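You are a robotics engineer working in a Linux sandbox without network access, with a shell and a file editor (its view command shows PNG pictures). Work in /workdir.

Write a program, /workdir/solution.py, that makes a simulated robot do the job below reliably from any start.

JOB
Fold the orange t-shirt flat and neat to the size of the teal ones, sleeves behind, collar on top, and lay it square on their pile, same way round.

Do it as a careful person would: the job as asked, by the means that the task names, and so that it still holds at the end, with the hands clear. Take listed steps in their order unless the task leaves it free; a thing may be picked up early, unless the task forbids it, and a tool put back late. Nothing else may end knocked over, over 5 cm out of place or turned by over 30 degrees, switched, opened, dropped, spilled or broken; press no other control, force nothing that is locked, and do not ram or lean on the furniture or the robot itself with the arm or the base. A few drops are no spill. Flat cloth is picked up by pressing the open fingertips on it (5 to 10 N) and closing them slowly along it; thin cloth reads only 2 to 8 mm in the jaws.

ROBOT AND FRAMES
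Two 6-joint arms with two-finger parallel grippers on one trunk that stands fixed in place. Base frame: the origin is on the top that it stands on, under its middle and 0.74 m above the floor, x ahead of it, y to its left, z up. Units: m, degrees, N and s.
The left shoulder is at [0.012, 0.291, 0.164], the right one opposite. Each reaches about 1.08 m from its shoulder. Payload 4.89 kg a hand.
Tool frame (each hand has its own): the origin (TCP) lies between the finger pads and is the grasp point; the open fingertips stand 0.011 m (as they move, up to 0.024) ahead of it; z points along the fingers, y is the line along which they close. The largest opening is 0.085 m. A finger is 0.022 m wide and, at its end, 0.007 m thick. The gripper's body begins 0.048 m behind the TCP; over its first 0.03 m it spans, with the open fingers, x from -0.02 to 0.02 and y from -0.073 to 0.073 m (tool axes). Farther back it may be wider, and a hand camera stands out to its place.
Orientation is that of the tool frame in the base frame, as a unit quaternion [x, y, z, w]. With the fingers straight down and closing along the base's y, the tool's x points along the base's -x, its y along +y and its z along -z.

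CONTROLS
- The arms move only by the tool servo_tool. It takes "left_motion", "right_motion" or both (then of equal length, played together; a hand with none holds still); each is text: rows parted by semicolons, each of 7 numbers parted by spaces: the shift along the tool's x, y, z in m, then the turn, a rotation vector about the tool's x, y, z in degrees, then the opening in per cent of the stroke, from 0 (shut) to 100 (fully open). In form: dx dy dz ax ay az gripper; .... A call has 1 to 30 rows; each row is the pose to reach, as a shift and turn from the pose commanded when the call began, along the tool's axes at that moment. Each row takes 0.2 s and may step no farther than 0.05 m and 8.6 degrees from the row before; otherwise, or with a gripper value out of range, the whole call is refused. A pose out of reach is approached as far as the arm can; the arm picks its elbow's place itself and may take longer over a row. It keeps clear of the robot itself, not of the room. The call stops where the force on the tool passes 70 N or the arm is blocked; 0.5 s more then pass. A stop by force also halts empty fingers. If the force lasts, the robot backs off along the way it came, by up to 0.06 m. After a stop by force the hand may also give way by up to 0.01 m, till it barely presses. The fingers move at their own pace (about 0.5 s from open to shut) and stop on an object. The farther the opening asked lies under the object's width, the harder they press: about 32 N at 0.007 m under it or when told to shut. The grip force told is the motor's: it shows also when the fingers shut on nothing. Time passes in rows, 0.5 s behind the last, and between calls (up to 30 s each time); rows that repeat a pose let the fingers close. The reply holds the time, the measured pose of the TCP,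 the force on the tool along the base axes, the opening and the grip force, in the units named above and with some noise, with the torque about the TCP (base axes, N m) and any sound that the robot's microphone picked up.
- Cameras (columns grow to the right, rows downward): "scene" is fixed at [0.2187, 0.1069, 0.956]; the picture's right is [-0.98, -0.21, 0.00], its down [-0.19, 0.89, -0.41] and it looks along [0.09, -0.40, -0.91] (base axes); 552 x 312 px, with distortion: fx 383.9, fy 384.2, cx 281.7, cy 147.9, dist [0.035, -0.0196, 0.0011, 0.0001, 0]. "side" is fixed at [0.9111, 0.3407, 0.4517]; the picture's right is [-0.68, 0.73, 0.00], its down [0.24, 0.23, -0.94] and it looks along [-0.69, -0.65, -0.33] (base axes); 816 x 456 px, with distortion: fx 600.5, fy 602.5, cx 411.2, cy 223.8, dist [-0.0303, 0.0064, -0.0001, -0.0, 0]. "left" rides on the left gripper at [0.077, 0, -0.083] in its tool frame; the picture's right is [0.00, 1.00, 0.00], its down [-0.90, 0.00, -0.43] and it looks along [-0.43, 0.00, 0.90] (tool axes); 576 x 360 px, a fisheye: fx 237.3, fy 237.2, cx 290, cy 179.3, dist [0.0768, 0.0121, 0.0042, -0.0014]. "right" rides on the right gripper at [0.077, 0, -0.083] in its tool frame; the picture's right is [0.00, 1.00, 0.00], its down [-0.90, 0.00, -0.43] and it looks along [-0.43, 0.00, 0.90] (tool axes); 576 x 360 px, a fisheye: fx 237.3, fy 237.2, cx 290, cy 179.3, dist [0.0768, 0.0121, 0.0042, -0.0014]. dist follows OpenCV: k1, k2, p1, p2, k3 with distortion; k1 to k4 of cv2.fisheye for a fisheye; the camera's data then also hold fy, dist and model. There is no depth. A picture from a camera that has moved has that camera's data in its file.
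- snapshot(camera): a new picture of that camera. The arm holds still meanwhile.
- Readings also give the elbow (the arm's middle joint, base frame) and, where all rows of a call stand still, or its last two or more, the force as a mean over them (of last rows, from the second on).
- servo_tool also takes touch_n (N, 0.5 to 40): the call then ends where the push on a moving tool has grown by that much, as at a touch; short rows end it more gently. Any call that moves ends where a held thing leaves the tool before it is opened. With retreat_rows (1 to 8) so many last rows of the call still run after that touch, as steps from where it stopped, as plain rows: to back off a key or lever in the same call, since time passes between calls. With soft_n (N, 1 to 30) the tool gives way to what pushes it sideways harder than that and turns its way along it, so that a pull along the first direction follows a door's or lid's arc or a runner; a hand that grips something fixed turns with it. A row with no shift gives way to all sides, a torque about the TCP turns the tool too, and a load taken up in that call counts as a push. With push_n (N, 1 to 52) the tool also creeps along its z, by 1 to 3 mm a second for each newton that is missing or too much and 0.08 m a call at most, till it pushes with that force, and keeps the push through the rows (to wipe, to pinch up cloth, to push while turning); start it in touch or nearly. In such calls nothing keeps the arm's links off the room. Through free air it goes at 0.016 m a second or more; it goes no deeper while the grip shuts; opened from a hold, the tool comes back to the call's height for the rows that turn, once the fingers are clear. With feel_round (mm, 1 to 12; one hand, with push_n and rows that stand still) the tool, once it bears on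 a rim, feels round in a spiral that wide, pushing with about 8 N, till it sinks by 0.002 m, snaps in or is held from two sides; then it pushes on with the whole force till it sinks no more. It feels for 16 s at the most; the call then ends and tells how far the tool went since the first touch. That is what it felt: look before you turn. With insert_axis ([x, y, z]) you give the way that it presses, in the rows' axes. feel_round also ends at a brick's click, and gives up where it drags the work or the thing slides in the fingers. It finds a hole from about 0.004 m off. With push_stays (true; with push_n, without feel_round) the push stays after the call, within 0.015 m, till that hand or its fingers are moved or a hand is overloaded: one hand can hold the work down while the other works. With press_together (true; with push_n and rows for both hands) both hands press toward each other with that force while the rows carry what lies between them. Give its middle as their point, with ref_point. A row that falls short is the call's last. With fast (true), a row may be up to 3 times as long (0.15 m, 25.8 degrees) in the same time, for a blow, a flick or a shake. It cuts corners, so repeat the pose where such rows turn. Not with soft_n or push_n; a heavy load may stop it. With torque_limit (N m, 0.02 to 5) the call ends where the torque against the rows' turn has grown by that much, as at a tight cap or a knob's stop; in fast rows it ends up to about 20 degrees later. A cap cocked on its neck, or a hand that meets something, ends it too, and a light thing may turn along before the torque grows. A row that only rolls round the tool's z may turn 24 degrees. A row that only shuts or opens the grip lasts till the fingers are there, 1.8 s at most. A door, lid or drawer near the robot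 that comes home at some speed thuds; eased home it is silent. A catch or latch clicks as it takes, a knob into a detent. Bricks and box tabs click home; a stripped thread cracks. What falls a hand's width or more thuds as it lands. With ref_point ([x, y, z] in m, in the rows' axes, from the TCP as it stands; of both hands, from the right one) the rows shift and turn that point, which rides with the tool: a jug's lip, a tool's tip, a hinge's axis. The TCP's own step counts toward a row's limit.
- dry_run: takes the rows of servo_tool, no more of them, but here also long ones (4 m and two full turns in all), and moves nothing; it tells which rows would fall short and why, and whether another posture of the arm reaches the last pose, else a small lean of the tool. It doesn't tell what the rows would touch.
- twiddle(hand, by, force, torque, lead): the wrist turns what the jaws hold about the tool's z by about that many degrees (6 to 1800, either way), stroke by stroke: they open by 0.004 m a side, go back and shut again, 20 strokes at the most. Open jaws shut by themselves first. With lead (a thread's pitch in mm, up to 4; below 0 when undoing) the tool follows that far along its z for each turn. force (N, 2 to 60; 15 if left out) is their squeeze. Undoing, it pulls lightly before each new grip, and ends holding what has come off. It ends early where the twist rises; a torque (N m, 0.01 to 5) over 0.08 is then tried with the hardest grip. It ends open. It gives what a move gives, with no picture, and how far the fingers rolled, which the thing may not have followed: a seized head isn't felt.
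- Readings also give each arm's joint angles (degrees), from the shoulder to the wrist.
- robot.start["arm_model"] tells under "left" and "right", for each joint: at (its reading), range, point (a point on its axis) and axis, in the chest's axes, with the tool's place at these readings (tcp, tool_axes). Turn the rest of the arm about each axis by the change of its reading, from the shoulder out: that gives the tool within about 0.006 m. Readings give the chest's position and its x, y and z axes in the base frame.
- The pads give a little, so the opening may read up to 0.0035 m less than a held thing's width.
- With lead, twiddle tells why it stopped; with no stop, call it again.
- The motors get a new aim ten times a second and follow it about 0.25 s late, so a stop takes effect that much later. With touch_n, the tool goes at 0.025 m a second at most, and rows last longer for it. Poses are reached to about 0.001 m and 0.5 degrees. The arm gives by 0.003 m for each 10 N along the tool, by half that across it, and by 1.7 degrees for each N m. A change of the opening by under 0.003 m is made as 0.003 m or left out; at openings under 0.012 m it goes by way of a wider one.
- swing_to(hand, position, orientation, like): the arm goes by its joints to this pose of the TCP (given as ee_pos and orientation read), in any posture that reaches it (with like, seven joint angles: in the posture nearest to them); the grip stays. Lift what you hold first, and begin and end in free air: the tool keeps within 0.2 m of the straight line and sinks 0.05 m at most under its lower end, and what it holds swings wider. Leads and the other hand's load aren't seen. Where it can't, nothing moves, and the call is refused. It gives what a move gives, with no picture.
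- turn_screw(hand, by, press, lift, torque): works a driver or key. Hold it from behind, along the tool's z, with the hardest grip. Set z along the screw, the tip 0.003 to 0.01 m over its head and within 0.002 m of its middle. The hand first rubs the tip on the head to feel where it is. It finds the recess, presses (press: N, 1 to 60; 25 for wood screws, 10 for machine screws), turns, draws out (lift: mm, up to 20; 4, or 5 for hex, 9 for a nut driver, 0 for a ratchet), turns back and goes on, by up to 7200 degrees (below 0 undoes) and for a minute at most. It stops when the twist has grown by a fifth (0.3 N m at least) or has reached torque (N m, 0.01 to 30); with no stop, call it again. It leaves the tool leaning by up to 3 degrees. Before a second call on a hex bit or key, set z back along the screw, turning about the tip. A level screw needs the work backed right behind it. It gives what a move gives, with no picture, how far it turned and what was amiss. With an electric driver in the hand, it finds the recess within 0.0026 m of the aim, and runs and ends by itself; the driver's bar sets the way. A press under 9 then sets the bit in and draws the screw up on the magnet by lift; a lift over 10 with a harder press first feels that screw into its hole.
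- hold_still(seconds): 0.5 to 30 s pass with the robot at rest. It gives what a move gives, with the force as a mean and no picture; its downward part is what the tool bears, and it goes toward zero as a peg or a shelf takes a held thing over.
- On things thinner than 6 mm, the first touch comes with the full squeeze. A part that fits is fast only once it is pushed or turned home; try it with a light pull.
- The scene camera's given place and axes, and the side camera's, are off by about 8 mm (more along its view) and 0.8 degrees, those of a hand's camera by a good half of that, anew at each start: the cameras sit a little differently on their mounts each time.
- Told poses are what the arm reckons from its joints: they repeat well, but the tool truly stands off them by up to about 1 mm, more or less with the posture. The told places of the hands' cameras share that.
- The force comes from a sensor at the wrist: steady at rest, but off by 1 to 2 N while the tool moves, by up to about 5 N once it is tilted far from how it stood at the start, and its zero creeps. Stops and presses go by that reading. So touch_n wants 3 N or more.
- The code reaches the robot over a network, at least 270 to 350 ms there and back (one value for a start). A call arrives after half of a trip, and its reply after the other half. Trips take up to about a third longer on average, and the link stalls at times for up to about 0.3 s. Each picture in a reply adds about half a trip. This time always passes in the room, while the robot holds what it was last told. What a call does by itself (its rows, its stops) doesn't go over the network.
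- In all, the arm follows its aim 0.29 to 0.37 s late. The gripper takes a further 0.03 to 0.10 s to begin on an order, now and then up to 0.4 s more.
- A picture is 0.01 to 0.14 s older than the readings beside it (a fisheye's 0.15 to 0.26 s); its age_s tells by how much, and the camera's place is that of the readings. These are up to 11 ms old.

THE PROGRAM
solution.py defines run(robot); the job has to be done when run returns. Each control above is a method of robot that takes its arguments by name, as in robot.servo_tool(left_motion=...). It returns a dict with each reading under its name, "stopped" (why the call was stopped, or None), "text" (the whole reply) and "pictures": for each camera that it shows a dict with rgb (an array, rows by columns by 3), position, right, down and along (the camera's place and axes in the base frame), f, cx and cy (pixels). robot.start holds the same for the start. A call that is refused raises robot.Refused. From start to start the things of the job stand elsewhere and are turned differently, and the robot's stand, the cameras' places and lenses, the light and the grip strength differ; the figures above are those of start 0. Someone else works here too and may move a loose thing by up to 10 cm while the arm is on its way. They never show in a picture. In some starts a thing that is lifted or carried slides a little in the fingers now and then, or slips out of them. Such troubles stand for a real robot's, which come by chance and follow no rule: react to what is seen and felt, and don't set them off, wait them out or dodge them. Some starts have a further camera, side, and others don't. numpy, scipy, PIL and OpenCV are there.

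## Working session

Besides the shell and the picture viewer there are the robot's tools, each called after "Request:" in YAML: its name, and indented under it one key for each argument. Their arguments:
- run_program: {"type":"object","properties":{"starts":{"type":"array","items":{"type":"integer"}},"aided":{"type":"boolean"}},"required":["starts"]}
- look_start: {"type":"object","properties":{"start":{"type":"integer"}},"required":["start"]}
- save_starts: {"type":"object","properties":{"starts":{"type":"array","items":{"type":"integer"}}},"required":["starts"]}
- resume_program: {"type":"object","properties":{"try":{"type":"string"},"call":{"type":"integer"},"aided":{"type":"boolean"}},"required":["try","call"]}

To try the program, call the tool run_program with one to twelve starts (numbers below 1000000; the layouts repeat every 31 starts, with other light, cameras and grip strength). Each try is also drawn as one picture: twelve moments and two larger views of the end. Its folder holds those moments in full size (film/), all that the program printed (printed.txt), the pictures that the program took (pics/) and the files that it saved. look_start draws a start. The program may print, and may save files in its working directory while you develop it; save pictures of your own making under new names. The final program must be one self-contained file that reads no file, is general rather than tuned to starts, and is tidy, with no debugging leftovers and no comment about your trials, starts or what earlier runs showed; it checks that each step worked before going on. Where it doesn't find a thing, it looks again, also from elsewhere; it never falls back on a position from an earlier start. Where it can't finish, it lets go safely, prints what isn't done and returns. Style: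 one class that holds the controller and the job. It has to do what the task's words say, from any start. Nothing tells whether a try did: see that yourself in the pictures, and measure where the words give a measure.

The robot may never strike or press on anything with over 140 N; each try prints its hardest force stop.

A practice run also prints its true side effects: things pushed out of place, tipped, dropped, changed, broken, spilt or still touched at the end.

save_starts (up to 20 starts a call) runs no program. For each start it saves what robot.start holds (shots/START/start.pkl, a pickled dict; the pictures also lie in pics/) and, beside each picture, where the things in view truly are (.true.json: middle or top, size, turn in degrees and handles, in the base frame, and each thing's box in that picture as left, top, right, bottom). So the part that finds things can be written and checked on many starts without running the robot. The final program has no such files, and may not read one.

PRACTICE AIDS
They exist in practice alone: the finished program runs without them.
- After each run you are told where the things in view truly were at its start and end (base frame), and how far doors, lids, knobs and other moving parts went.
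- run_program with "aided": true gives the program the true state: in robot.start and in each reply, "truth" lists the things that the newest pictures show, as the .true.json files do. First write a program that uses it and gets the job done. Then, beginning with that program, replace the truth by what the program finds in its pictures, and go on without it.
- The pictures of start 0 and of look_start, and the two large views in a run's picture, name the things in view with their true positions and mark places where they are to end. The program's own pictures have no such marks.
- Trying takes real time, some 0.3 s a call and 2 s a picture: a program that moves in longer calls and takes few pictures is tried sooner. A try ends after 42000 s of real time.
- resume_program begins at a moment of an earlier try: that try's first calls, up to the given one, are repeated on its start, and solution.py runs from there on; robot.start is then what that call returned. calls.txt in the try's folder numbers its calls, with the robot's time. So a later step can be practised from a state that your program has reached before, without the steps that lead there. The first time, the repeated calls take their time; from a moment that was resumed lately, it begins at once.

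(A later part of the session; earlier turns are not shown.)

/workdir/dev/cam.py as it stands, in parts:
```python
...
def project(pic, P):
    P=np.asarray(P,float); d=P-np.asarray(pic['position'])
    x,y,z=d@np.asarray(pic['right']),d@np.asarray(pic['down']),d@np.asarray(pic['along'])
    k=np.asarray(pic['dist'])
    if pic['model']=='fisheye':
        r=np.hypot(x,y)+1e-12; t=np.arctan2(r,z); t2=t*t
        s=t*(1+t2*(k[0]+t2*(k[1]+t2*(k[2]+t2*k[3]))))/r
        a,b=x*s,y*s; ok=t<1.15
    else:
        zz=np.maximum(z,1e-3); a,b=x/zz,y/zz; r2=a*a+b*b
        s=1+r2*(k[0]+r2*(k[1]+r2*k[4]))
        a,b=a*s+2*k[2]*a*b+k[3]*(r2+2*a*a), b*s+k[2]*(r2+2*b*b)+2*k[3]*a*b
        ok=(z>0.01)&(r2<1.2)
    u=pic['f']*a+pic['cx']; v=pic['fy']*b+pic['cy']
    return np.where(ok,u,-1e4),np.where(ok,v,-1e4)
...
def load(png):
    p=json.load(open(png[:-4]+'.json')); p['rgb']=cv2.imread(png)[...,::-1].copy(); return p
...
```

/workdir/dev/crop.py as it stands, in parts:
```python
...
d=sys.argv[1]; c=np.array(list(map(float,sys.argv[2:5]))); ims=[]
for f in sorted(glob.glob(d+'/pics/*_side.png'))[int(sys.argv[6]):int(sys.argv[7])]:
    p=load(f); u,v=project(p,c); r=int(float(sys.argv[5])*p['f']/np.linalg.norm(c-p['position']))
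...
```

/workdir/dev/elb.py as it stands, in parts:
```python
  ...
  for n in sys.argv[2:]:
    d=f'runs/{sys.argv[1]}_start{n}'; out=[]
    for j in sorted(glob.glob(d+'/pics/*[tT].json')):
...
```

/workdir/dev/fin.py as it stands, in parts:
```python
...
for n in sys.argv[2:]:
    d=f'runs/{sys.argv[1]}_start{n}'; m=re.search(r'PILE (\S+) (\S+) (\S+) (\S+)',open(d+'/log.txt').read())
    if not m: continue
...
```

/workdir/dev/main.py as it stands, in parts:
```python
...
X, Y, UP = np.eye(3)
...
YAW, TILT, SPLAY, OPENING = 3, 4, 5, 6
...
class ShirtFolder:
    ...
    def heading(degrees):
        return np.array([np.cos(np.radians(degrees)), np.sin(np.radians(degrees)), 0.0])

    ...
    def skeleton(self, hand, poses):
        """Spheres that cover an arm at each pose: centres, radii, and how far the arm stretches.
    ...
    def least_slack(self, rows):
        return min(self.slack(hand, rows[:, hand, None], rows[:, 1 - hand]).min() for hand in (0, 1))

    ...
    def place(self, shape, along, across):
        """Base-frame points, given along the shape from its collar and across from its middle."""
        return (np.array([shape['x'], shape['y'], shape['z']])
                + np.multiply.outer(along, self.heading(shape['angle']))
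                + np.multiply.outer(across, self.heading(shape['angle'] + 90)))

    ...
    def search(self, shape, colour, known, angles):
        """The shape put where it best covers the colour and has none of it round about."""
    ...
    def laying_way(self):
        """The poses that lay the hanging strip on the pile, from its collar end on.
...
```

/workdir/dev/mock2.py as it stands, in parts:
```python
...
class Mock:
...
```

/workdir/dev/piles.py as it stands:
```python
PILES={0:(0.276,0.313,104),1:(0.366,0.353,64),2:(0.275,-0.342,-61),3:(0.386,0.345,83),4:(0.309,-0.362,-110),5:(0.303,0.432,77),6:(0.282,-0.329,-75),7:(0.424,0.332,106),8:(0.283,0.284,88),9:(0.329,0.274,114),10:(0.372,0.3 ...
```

View /workdir/dev/a.png

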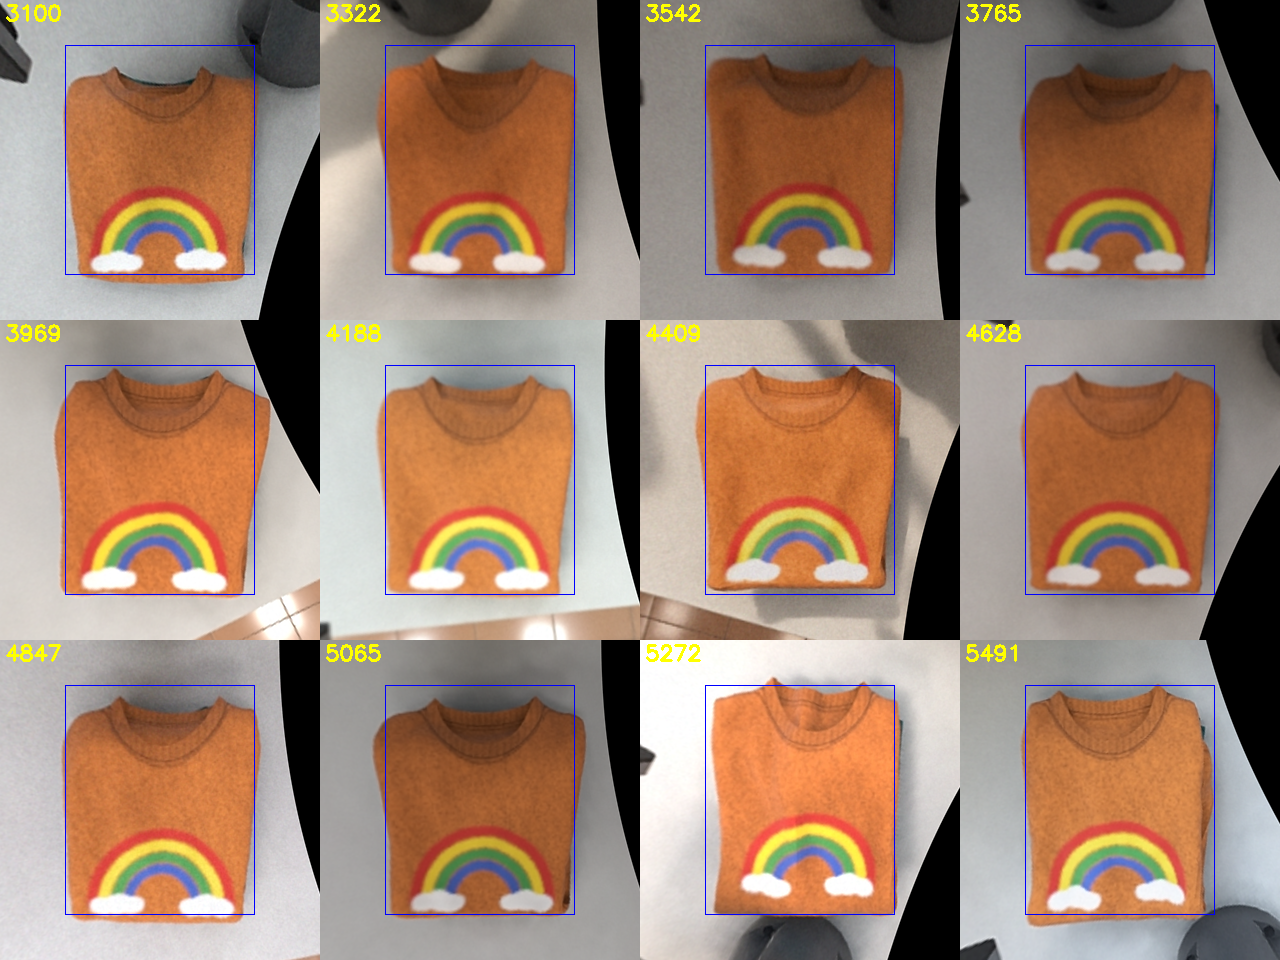

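```bash
cd /workdir; cat > dev/sidef.py <<'E'
import sys,re; sys.path.insert(0,'dev')
from cam import *
ims=[]
for n in sys.argv[2:]:
    d=f'runs/{sys.argv[1]}_start{n}'; m=re.search(r'PILE (\S+) (\S+) (\S+) (\S+)',open(d+'/log.txt').read()); F=sorted(glob.glob(d+'/pics/*_side.png'))
    if not m or len(F)<2: continue
    c=np.array([float(m[1]),float(m[2]),0.045]); p=load(F[1]); u,v=project(p,c); r=int(0.17*p['f']/np.linalg.norm(c-p['position']))
    im=cv2.resize(cv2.getRectSubPix(p['rgb'],(2*r,int(1.25*r)),(float(u),float(v))),(400,250),interpolation=cv2.INTER_CUBIC); cv2.putText(im,n,(5,20),0,0.7,(255,255,0),2); ims.append(im)
while len(ims)%3: ims.append(ims[0]*0)
cv2.imwrite('dev/a.png',np.vstack([np.hstack(ims[i:i+3]) for i in range(0,len(ims),3)])[...,::-1])
E
S="3100 3322 3542 3765 3969 4188 4409 4628 4847 5065 5272 5491"; python3 dev/sidef.py 016 $S
```

```text
(no output)
```

View /workdir/dev/a.png

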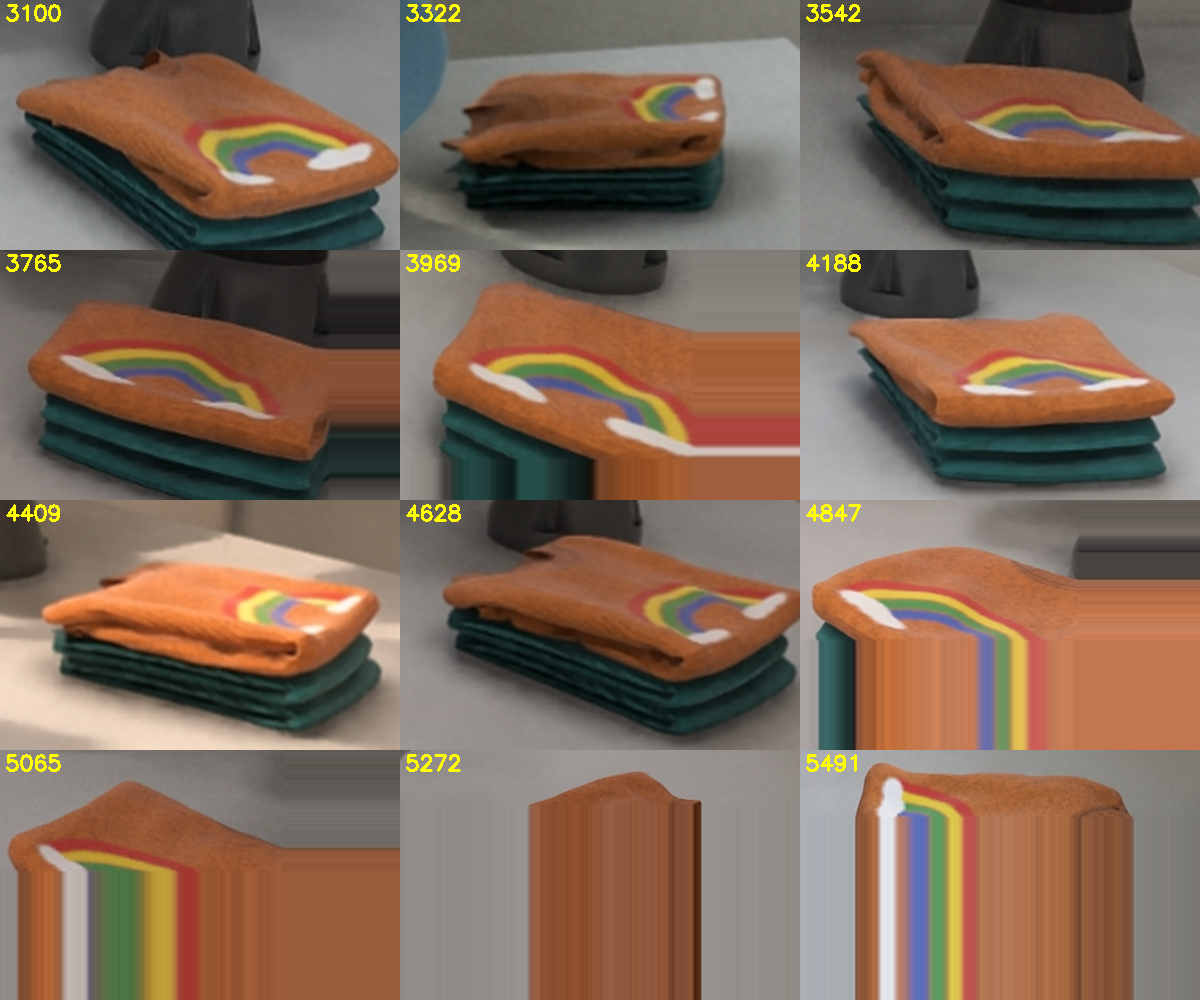

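```bash
cd /workdir; S="3100 3322 3542 3765 3969 4188 4409 4628 4847 5065 5272 5491"; python3 dev/strip.py 016 strip $S; for n in 5491 5272 3542; do echo $n; grep -E "fold_near_side|fold_far_side| release| pinch" runs/016_start$n/log.txt | head -13 | cut -c1-150; done
```

```text
5491
  t14.5 pinch [[0.392, 0.226, 0.108, 91.458, 0.084, 0.242], [0.403, -0.156, 0.109, -89.028, 0.244, -0.079]] w [0.0853, 0.0853] F [[0.6, -0.1, 0.2], [-
  t17.5 pinch [[0.395, 0.226, 0.029, 91.459, -0.162, 0.002], [0.404, -0.16, 0.029, -88.541, -0.162, -0.002]] w [0.0385, 0.0382] F [[0.5, -0.1, 0.0], [
  t29.7 pinch [[0.396, 0.226, 0.026, 91.297, -0.242, 0.084], [0.404, -0.16, 0.027, -88.541, -0.162, -0.002]] w [0.0032, 0.0061] F [[0.4, -0.7, 4.2], [
  t35.1 fold_far_side [[0.484, 0.226, 0.027, 90.067, 27.228, 0.067], [0.485, -0.16, 0.027, -89.801, 27.562, 0.132]] w [0.0032, 0.0032] F [[0.1, 0.5, 0
  t37.5 release [[0.504, 0.226, 0.089, 90.205, 22.175, -0.205], [0.504, -0.16, 0.089, -89.709, 22.19, 0.222]] w [0.0191, 0.0184] F [[1.0, 1.1, -1.0], 
  t42.4 pinch [[0.305, 0.226, 0.109, 91.296, 0.244, 0.078], [0.309, -0.162, 0.11, -88.703, 0.002, -0.162]] w [0.0853, 0.085] F [[0.7, -0.3, 0.0], [-0.
  t45.2 pinch [[0.307, 0.226, 0.029, 91.783, -0.324, 0.005], [0.31, -0.162, 0.028, -88.055, 0.003, -0.162]] w [0.0385, 0.0389] F [[0.8, -0.2, -0.2], [
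  t50.2 pinch [[0.308, 0.226, 0.026, 91.783, -0.244, -0.077], [0.311, -0.161, 0.026, -88.218, -0.247, 0.239]] w [0.0036, 0.0032] F [[-5.4, 0.7, 29.7],
  t56.7 fold_near_side [[0.31, 0.226, 0.03, 91.852, -20.118, -3.953], [0.313, -0.162, 0.028, -88.019, -44.667, -3.967]] w [0.0036, 0.0032] F [[0.8, -2
  t59.1 release [[0.29, 0.226, 0.092, 91.354, -20.014, -4.451], [0.293, -0.163, 0.091, -88.019, -44.667, -3.967]] w [0.0184, 0.0184] F [[0.6, -1.6, 0.
  t72.1 pinch [[0.351, 0.035, 0.116, 181.809, -0.104, 30.271], [0.437, 0.038, 0.116, 1.951, -0.062, -3.097]] w [0.085, 0.0853] F [[0.1, -1.9, 0.8], [-
  t74.9 pinch [[0.35, 0.035, 0.036, 181.721, 0.22, 29.793], [0.437, 0.038, 0.036, 1.944, 0.161, -2.747]] w [0.0428, 0.0421] F [[-0.2, -2.0, 0.5], [-0.
  t83.5 pinch [[0.357, 0.035, 0.03, 181.838, -0.219, 30.021], [0.438, 0.038, 0.029, 1.834, 0.05, -3.096]] w [0.0068, 0.0076] F [[-0.5, 0.3, 10.4], [0.
5272
  t14.5 pinch [[0.375, 0.231, 0.109, 87.569, -0.003, 0.162], [0.358, -0.153, 0.108, -92.27, 0.235, -0.41]] w [0.0853, 0.0853] F [[0.3, -0.4, -0.2], [0
  t17.8 pinch [[0.376, 0.232, 0.029, 87.0, -0.166, 0.158], [0.356, -0.153, 0.028, -92.917, 0.087, 0.241]] w [0.0383, 0.0389] F [[0.0, -0.4, 0.8], [0.3
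  t26.2 pinch [[0.376, 0.232, 0.026, 87.0, -0.403, -0.092], [0.356, -0.153, 0.027, -92.917, -0.158, 0.166]] w [0.0032, 0.0055] F [[-2.3, -0.4, 12.3], 
  t31.4 fold_far_side [[0.485, 0.233, 0.026, 90.112, 27.562, 0.223], [0.484, -0.154, 0.027, -89.909, 27.326, -0.311]] w [0.0032, 0.0052] F [[-0.8, 0.4
  t33.7 release [[0.504, 0.232, 0.089, 90.343, 22.175, -0.067], [0.504, -0.154, 0.089, -89.879, 22.096, -0.224]] w [0.0183, 0.0183] F [[0.0, 0.1, 0.1]
  t38.9 pinch [[0.299, 0.235, 0.109, 89.352, -0.244, 0.08], [0.298, -0.152, 0.109, -90.162, 0.081, -0.243]] w [0.0853, 0.0853] F [[0.4, -0.4, 0.4], [0
  t42.5 pinch [[0.3, 0.234, 0.029, 89.352, 0.162, 0.001], [0.3, -0.152, 0.029, -90.891, -0.162, 0.001]] w [0.0389, 0.0383] F [[-0.5, -0.2, 0.0], [0.7,
  t52.1 pinch [[0.3, 0.234, 0.026, 89.352, -0.082, 0.243], [0.3, -0.152, 0.026, -90.81, 0.001, 0.162]] w [0.0055, 0.0052] F [[0.0, 1.0, 12.7], [-4.2, 
  t59.1 fold_near_side [[0.303, 0.235, 0.028, 89.387, -15.104, -4.006], [0.302, -0.152, 0.03, -90.609, -44.822, -0.012]] w [0.0052, 0.0032] F [[0.8, -
  t62.4 release [[0.284, 0.235, 0.091, 89.571, -14.877, -7.662], [0.283, -0.152, 0.093, -90.653, -44.897, 0.094]] w [0.0183, 0.0183] F [[0.2, -0.7, -0
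  t76.2 pinch [[0.346, 0.04, 0.116, 181.418, 0.026, 30.158], [0.432, 0.042, 0.115, 1.368, 0.263, -2.861]] w [0.0853, 0.0853] F [[-0.4, -1.4, -0.6], [0
  t79.2 pinch [[0.347, 0.04, 0.036, 181.306, -0.011, 29.546], [0.433, 0.041, 0.036, 1.379, -0.073, -3.441]] w [0.0423, 0.0423] F [[-0.6, -1.8, -0.5], 
  t88.6 pinch [[0.354, 0.039, 0.029, 181.307, -0.007, 29.907], [0.434, 0.042, 0.029, 1.389, -0.417, -3.445]] w [0.0055, 0.0075] F [[-1.6, -1.4, 9.6], 
3542
  t12.7 pinch [[0.37, 0.135, 0.109, 88.785, -0.08, -0.082], [0.362, -0.251, 0.11, -91.783, -0.003, -0.162]] w [0.0852, 0.0852] F [[0.2, 0.0, 0.5], [0.
  t15.8 pinch [[0.37, 0.133, 0.029, 88.785, -0.242, -0.084], [0.361, -0.253, 0.028, -91.135, -0.002, -0.162]] w [0.0384, 0.038] F [[0.5, 0.0, 0.1], [-
  t25.2 pinch [[0.37, 0.133, 0.026, 88.703, -0.002, 0.162], [0.362, -0.253, 0.026, -90.891, 0.082, 0.08]] w [0.004, 0.0052] F [[-0.4, -1.5, 7.5], [-0.
  t30.5 fold_far_side [[0.484, 0.133, 0.027, 89.887, 27.089, -0.223], [0.485, -0.254, 0.027, -90.092, 27.168, 0.311]] w [0.004, 0.0032] F [[-0.5, -0.9
  t32.5 release [[0.504, 0.133, 0.089, 89.887, 27.089, -0.223], [0.505, -0.254, 0.09, -90.244, 27.07, 0.025]] w [0.0189, 0.0185] F [[0.5, -0.6, -0.5],
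  t37.6 pinch [[0.301, 0.132, 0.109, 89.676, 0.0, 0.0], [0.303, -0.256, 0.11, -90.405, 0.161, -0.325]] w [0.0852, 0.0852] F [[-0.1, 0.0, 0.2], [0.3, 0
  t41.3 pinch [[0.301, 0.132, 0.029, 89.676, -0.162, -0.163], [0.305, -0.256, 0.029, -90.405, 0.082, 0.243]] w [0.038, 0.0384] F [[0.3, -0.4, 0.0], [0
  t45.4 pinch [[0.302, 0.132, 0.027, 89.595, -0.243, -0.082], [0.305, -0.255, 0.026, -90.406, -0.485, 0.326]] w [0.0029, 0.0036] F [[0.4, -0.2, 2.1], 
  t52.4 fold_near_side [[0.305, 0.132, 0.028, 89.64, -44.821, -0.236], [0.308, -0.255, 0.029, -90.096, -9.736, 0.171]] w [0.0029, 0.0036] F [[0.8, 0.4
  t54.9 release [[0.285, 0.133, 0.09, 89.491, -44.715, -0.384], [0.288, -0.255, 0.09, -90.009, -4.705, -3.731]] w [0.0189, 0.0185] F [[0.2, 0.5, 0.2],
  t67.8 pinch [[0.349, -0.06, 0.115, 178.167, -0.013, 0.802], [0.434, -0.064, 0.116, -1.749, 0.111, 29.905]] w [0.0848, 0.0848] F [[-0.1, 0.2, 0.2], [
  t70.9 pinch [[0.349, -0.06, 0.036, 178.167, -0.02, 1.26], [0.434, -0.063, 0.036, -1.859, 0.149, 30.377]] w [0.0428, 0.0428] F [[0.3, -0.4, 0.2], [0.
  t80.1 pinch [[0.349, -0.061, 0.028, 178.164, 0.207, 1.378], [0.429, -0.063, 0.03, -1.81, -0.106, 30.16]] w [0.0075, 0.0075] F [[0.9, -1.0, 7.5], [1.
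```

View /workdir/dev/a.png

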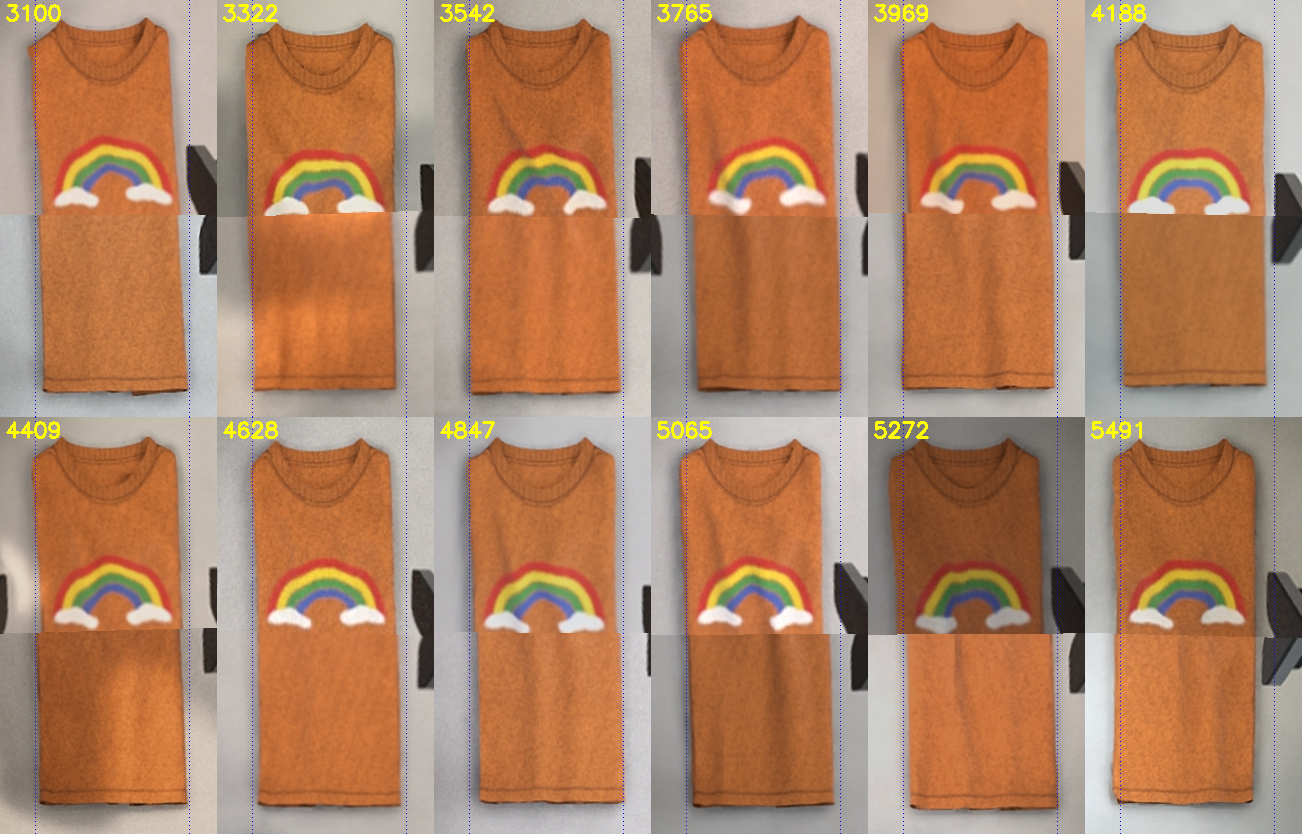

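```bash
cd /workdir; ls runs/016_start3100/film runs/016_start3100/pics | tr '\n' ' '; grep -E " lay_on_pile " runs/016_start3100/log.txt | cut -c1-230; python3 - <<'E'
import cv2,numpy as np,glob
d='runs/016_start3100'
F=sorted(glob.glob(d+'/pics/*_left.png')+glob.glob(d+'/pics/*_right.png'))
print(F[18:26])
ims=[cv2.imread(f) for f in F[20:22]]
f=sorted(glob.glob(d+'/film/*'))
g=[cv2.resize(cv2.imread(x),(576,326)) for x in f[8:10]]
cv2.imwrite('dev/a.png',np.vstack([np.hstack(ims),np.hstack(g)]))
E
```

```text
runs/016_start3100/film: 00_0s.png 01_13s.png 02_24s.png 03_36s.png 04_48s.png 05_60s.png 06_68s.png 07_85s.png 08_91s.png 09_105s.png 10_111s.png 11_122s.png  runs/016_start3100/pics: 000_left.json 000_left.png 000_right.json 000_right.png 000_scene.json 000_scene.png 000_side.json 000_side.png 001_left.json 001_left.png 002_right.json 002_right.png 004_left.json 004_left.png 006_right.json 006_right.png 008_left.json 008_left.png 009_right.json 009_right.png 012_left.json 012_left.png 013_right.json 013_right.png 021_left.json 021_left.png 022_right.json 022_right.png 025_left.json 025_left.png 026_right.json 026_right.png 034_left.json 034_left.png 035_right.json 035_right.png 038_left.json 038_left.png 039_right.json 039_right.png 043_left.json 043_left.png 044_right.json 044_right.png 051_left.json 051_left.png 052_right.json 052_right.png 059_left.json 059_left.png 060_right.json 060_right.png 061_side.json 061_side.png 062_left.json 062_left.png 063_right.json 063_right.png 077_left.json 077_left.png 078_right.json 078_right.png 079_side.json 079_side.png 080_left.json 080_left.png 081_right.json 081_right.png   t67.6 lay_on_pile [[0.344, 0.021, 0.206, 176.671, -0.149, -2.757], [0.431, -0.185, 0.206, -3.477, -0.128, 30.273]] w [0.0853, 0.0853] F [[0.4, 0.1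, -0.6], [-1.1, -0.7, 0.3]]
  t79.9 lay_on_pile [[0.339, -0.079, 0.306, 176.448, -0.168, 1.715], [0.43, -0.083, 0.306, -3.371, -0.017, 35.057]] w [0.0073, 0.006] F [[1.3, 0.1, -0.4], [-1.9, -0.7, -0.2]]
  t85.5 lay_on_pile [[0.183, 0.335, 0.309, 103.863, 44.826, 2.204], [0.205, 0.247, 0.307, -76.188, 44.927, 34.705]] w [0.006, 0.0055] F [[0.9, -3.0, -0.3], [-1.1, -0.8, 0.1]]
  t91.3 lay_on_pile [[0.383, 0.385, 0.079, 103.621, 45.306, -3.322], [0.404, 0.296, 0.079, -76.888, 45.185, 29.653]] w [0.006, 0.0055] F [[0.2, -4.5, 0.0], [-2.0, 0.7, 0.4]]
  t93.4 lay_on_pile [[0.422, 0.392, 0.118, 103.45, 45.217, -3.151], [0.444, 0.276, 0.112, -76.888, 45.185, 29.653]] w [0.024, 0.0235] F [[0.1, -2.5, -0.1], [-1.5, -1.0, 0.1]]
  t94.8 lay_on_pile [[0.412, 0.431, 0.188, 103.289, 44.729, -2.844], [0.453, 0.237, 0.182, -76.873, 45.011, 29.808]] w [0.0853, 0.0853] F [[0.2, -2.4, 0.3], [-1.2, -1.3, 0.1]]
['runs/016_start3100/pics/043_left.png', 'runs/016_start3100/pics/044_right.png', 'runs/016_start3100/pics/051_left.png', 'runs/016_start3100/pics/052_right.png', 'runs/016_start3100/pics/059_left.png', 'runs/016_start3100/pics/060_right.png', 'runs/016_start3100/pics/062_left.png', 'runs/016_start3100/pics/063_right.png']
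```

View /workdir/dev/a.png

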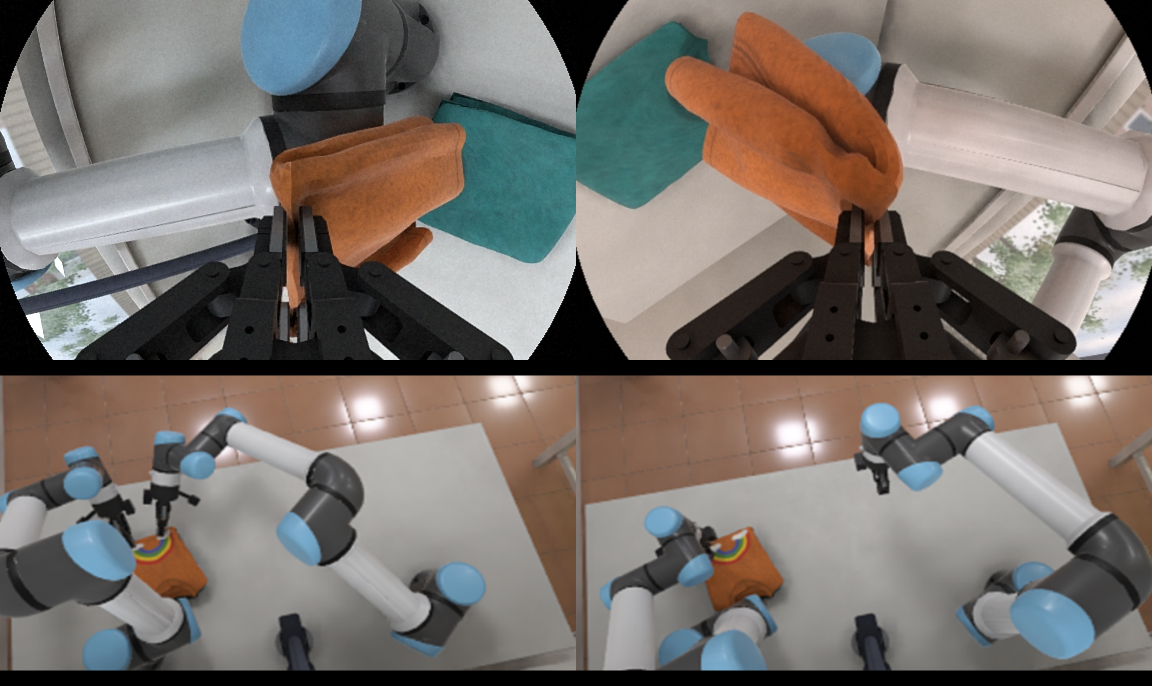

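```bash
cd /workdir; cat > dev/hub.py <<'E'
import sys; sys.path.insert(0,'dev')
from mock2 import *
from piles import PILES
for n in PILES:
    m=Mock(n); f=ShirtFolder(m); f.pile=m.pile; f.ahead=f.AHEAD if m.rev else np.inf; out=[]
    near=int(f.pile['y']<0); u=f.heading(f.pile['angle']); v=np.cross(UP,u)
    for sp,cl in (((-3,30),0),((-3,30),5),((-3,30),8),((-8,35),8),((-12,38),8)):
        f.GRIP_SPLAY=sp; f.CLOSE_UP=cl; W=f.laying_way(); c,r,_=f.skeleton(near,W[1][near,None]); c=c[0,:17]-f.place(f.pile,0.,0.); r=r[:17]
        dv=(np.abs(c@v)-0.095).clip(0); ok=(dv<r)&(c[:,2]<0.28); front=(c@u-np.sqrt((r*r-dv*dv).clip(0)))[ok]
        out.append('%4.0f/%3.0f/%d'%(1000*front.min() if ok.any() else 999,1000*f.least_slack(np.array(W)),W[-1][0,TILT]))
    print('%2d'%n,PILES[n],*out)
E
python3 dev/hub.py
```

```text
 0 (0.276, 0.313, 104)   10/  3/45   -2/ -3/45  -10/ -7/45    3/ -1/45   13/  5/45
 1 (0.366, 0.353, 64)  110/ 18/45  105/ 18/45  102/ 16/45  107/ 17/45  111/ 14/45
 2 (0.275, -0.342, -61) -404/-51/55 -404/-36/55 -404/-26/55 -404/-43/55 -404/-54/55
 3 (0.386, 0.345, 83)  119/ 18/45  110/ 18/45  105/ 16/45  114/ 17/45  120/ 14/45
 4 (0.309, -0.362, -110) -439/-35/30 -431/-30/30 -426/-24/30 -434/-33/25 -440/-36/25
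 5 (0.303, 0.432, 77)   22/ 18/45   18/  4/45   15/ -7/45   20/ -6/45   23/ -5/45
 6 (0.282, -0.329, -75) -416/-53/40 -416/-44/40 -416/-36/40 -416/-48/40 -416/-55/35
 7 (0.424, 0.332, 106)  160/ 17/25  156/ 17/25  151/ 16/25  158/ 15/30  161/ 14/30
 8 (0.283, 0.284, 88)   40/ 18/45   30/ 18/45   23/ 16/45   34/ 17/45   42/ 14/45
 9 (0.329, 0.274, 114)   58/ 18/40   48/ 18/40   42/ 16/40   52/ 17/40   59/ 14/45
10 (0.372, 0.305, 112)   98/ 18/30   91/ 18/30   86/ 16/30   94/ 17/35   99/ 14/35
11 (0.346, 0.378, 79)   70/ 18/45   63/ 18/45   59/ 16/45   66/ 17/45   71/ 14/45
12 (0.356, 0.303, 80)  103/ 18/45   95/ 18/45   90/ 16/45   98/ 17/45  104/ 14/45
13 (0.407, 0.34, 76)  145/ 18/45  140/ 18/45  136/ 16/45  142/ 17/45  146/ 14/45
14 (0.289, 0.316, 62)   26/ 18/45   19/ 18/45   15/ 16/45   22/ 17/45   27/ 14/45
15 (0.305, 0.378, 108)   26/ 16/35   15/ 16/35    8/ 15/35   19/ 17/40   28/ 14/40
16 (0.348, 0.378, 116)   70/ 18/15   61/ 18/15   55/ 16/15   65/ 17/20   71/ 14/20
17 (0.307, 0.355, 69)   31/ 18/45   24/ 18/45   20/ 16/45   27/ 17/45   33/ 14/45
18 (0.396, 0.45, 109)  126/-28/0  118/ -4/0  113/ 10/0  121/ 11/5  128/  4/10
19 (0.269, 0.324, 91)    3/ 12/45   -8/  7/45  -15/  3/45   -4/  9/45    5/ 13/45
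```

```bash
cd /workdir; for d in runs/013_start* runs/016_start*; do echo -n "${d#runs/} "; grep -E "match teal|PILEFIT" $d/log.txt | awk '{if($1=="match") printf "%s ", $4; else printf "| "}'; echo -n "  O: "; grep -E "match orange" $d/log.txt | awk '{printf "%s ", $4}'; echo; done; grep -h "^SHIRT" runs/016_start*/log.txt | grep -v "SHIRT open" | python3 -c "
import sys,re,ast,numpy as np,collections
D=collections.defaultdict(list)
for l in sys.stdin:
    S=ast.literal_eval(re.search(r'\{.*\}',l)[0]); st=l[6:l.index('{')].strip(); D[st].append([S[k] for k in ('plus_hem','plus_top','minus_hem','minus_top')]+[S['plus_hem']+S['minus_hem'],S['plus_top']+S['minus_top']])
for k,v in D.items(): print(k,len(v),np.min(v,0),np.max(v,0))"
```

```text
013_start31 0.934 0.922 0.922 | 0.940 0.941 | 0.917   O: 0.963 0.957 0.971 0.969 0.957 0.949 
013_start33 0.963 0.942 0.943 | 0.947 0.945 | 0.924   O: 0.966 0.970 0.973 0.965 0.958 0.950 
013_start36 0.000 0.926 0.940 0.940 | 0.941 0.941 | 0.925   O: 0.943 0.965 0.972 0.968 0.950 0.950 
013_start37 0.958 0.946 0.946 | 0.944 0.943 | 0.913   O: 0.971 0.980 0.976 0.969 0.949 0.952 
013_start38 0.963 0.947 0.947 | 0.941 0.941 | 0.936   O: 0.962 0.981 0.973 0.972 0.952 0.953 
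013_start39 0.940 0.938 0.939 | 0.938 0.937 | 0.933   O: 0.963 0.971 0.975 0.970 0.954 0.956 
013_start45 0.940 0.944 0.947 | 0.941 0.941 | 0.924   O: 0.959 0.975 0.977 0.966 0.957 0.950 
013_start46 0.953 0.941 0.941 | 0.947 0.948 | 0.920   O: 0.964 0.971 0.971 0.974 0.951 0.940 
013_start47 0.949 0.942 0.942 | 0.949 0.948 | 0.922   O: 0.974 0.978 0.977 0.966 0.957 0.943 
013_start48 0.946 0.940 0.940 | 0.933 0.933 | 0.924   O: 0.957 0.974 0.972 0.965 0.956 0.926 
013_start49 0.000 0.931 0.936 0.936 | 0.945 0.946 | 0.905   O: 0.955 0.964 0.975 0.970 0.949 0.949 
013_start50 0.948 0.937 0.937 | 0.946 0.946 | 0.923   O: 0.959 0.972 0.970 0.961 0.959 0.953 
016_start3100 0.951 0.933 0.933 | 0.938 0.938 | 0.917   O: 0.945 0.975 0.976 0.974 0.960 0.959 
016_start3322 0.000 0.929 0.942 0.942 | 0.938 0.935 | 0.938   O: 0.967 0.973 0.974 0.960 0.961 0.946 
016_start3542 0.930 0.943 0.942 | 0.935 0.935 | 0.920   O: 0.963 0.974 0.977 0.966 0.955 0.946 
016_start3765 0.947 0.947 0.947 | 0.944 0.943 | 0.925   O: 0.957 0.978 0.969 0.968 0.962 0.957 
016_start3969 0.950 0.948 0.949 | 0.946 0.944 | 0.933   O: 0.959 0.972 0.969 0.966 0.961 0.948 
016_start4188 0.966 0.939 0.939 | 0.945 0.945 | 0.919   O: 0.953 0.966 0.974 0.970 0.960 0.949 
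016_start4409 0.957 0.941 0.941 | 0.945 0.946 | 0.930   O: 0.968 0.977 0.976 0.969 0.950 0.950 
016_start4628 0.915 0.909 0.909 | 0.946 0.943 | 0.916   O: 0.954 0.973 0.980 0.972 0.953 0.950 
016_start4847 0.954 0.942 0.943 | 0.948 0.948 | 0.924   O: 0.959 0.977 0.978 0.966 0.955 0.957 
016_start5065 0.932 0.937 0.939 | 0.950 0.949 | 0.925   O: 0.957 0.969 0.974 0.969 0.946 0.945 
016_start5272 0.960 0.943 0.942 | 0.944 0.945 | 0.932   O: 0.959 0.974 0.977 0.970 0.961 0.953 
016_start5491 0.947 0.938 0.938 | 0.946 0.944 | 0.932   O: 0.959 0.971 0.975 0.962 0.951 0.941 
plus side folded 20 [0.091 0.088 1.    1.    1.091 1.088] [0.096 0.096 1.    1.    1.096 1.096]
strip 24 [0.08  0.065 0.07  0.073 0.165 0.166] [0.1   0.104 0.09  0.105 0.179 0.179]
minus side folded 4 [1.    1.    0.087 0.094 1.087 1.094] [1.    1.    0.099 0.096 1.099 1.096]
```

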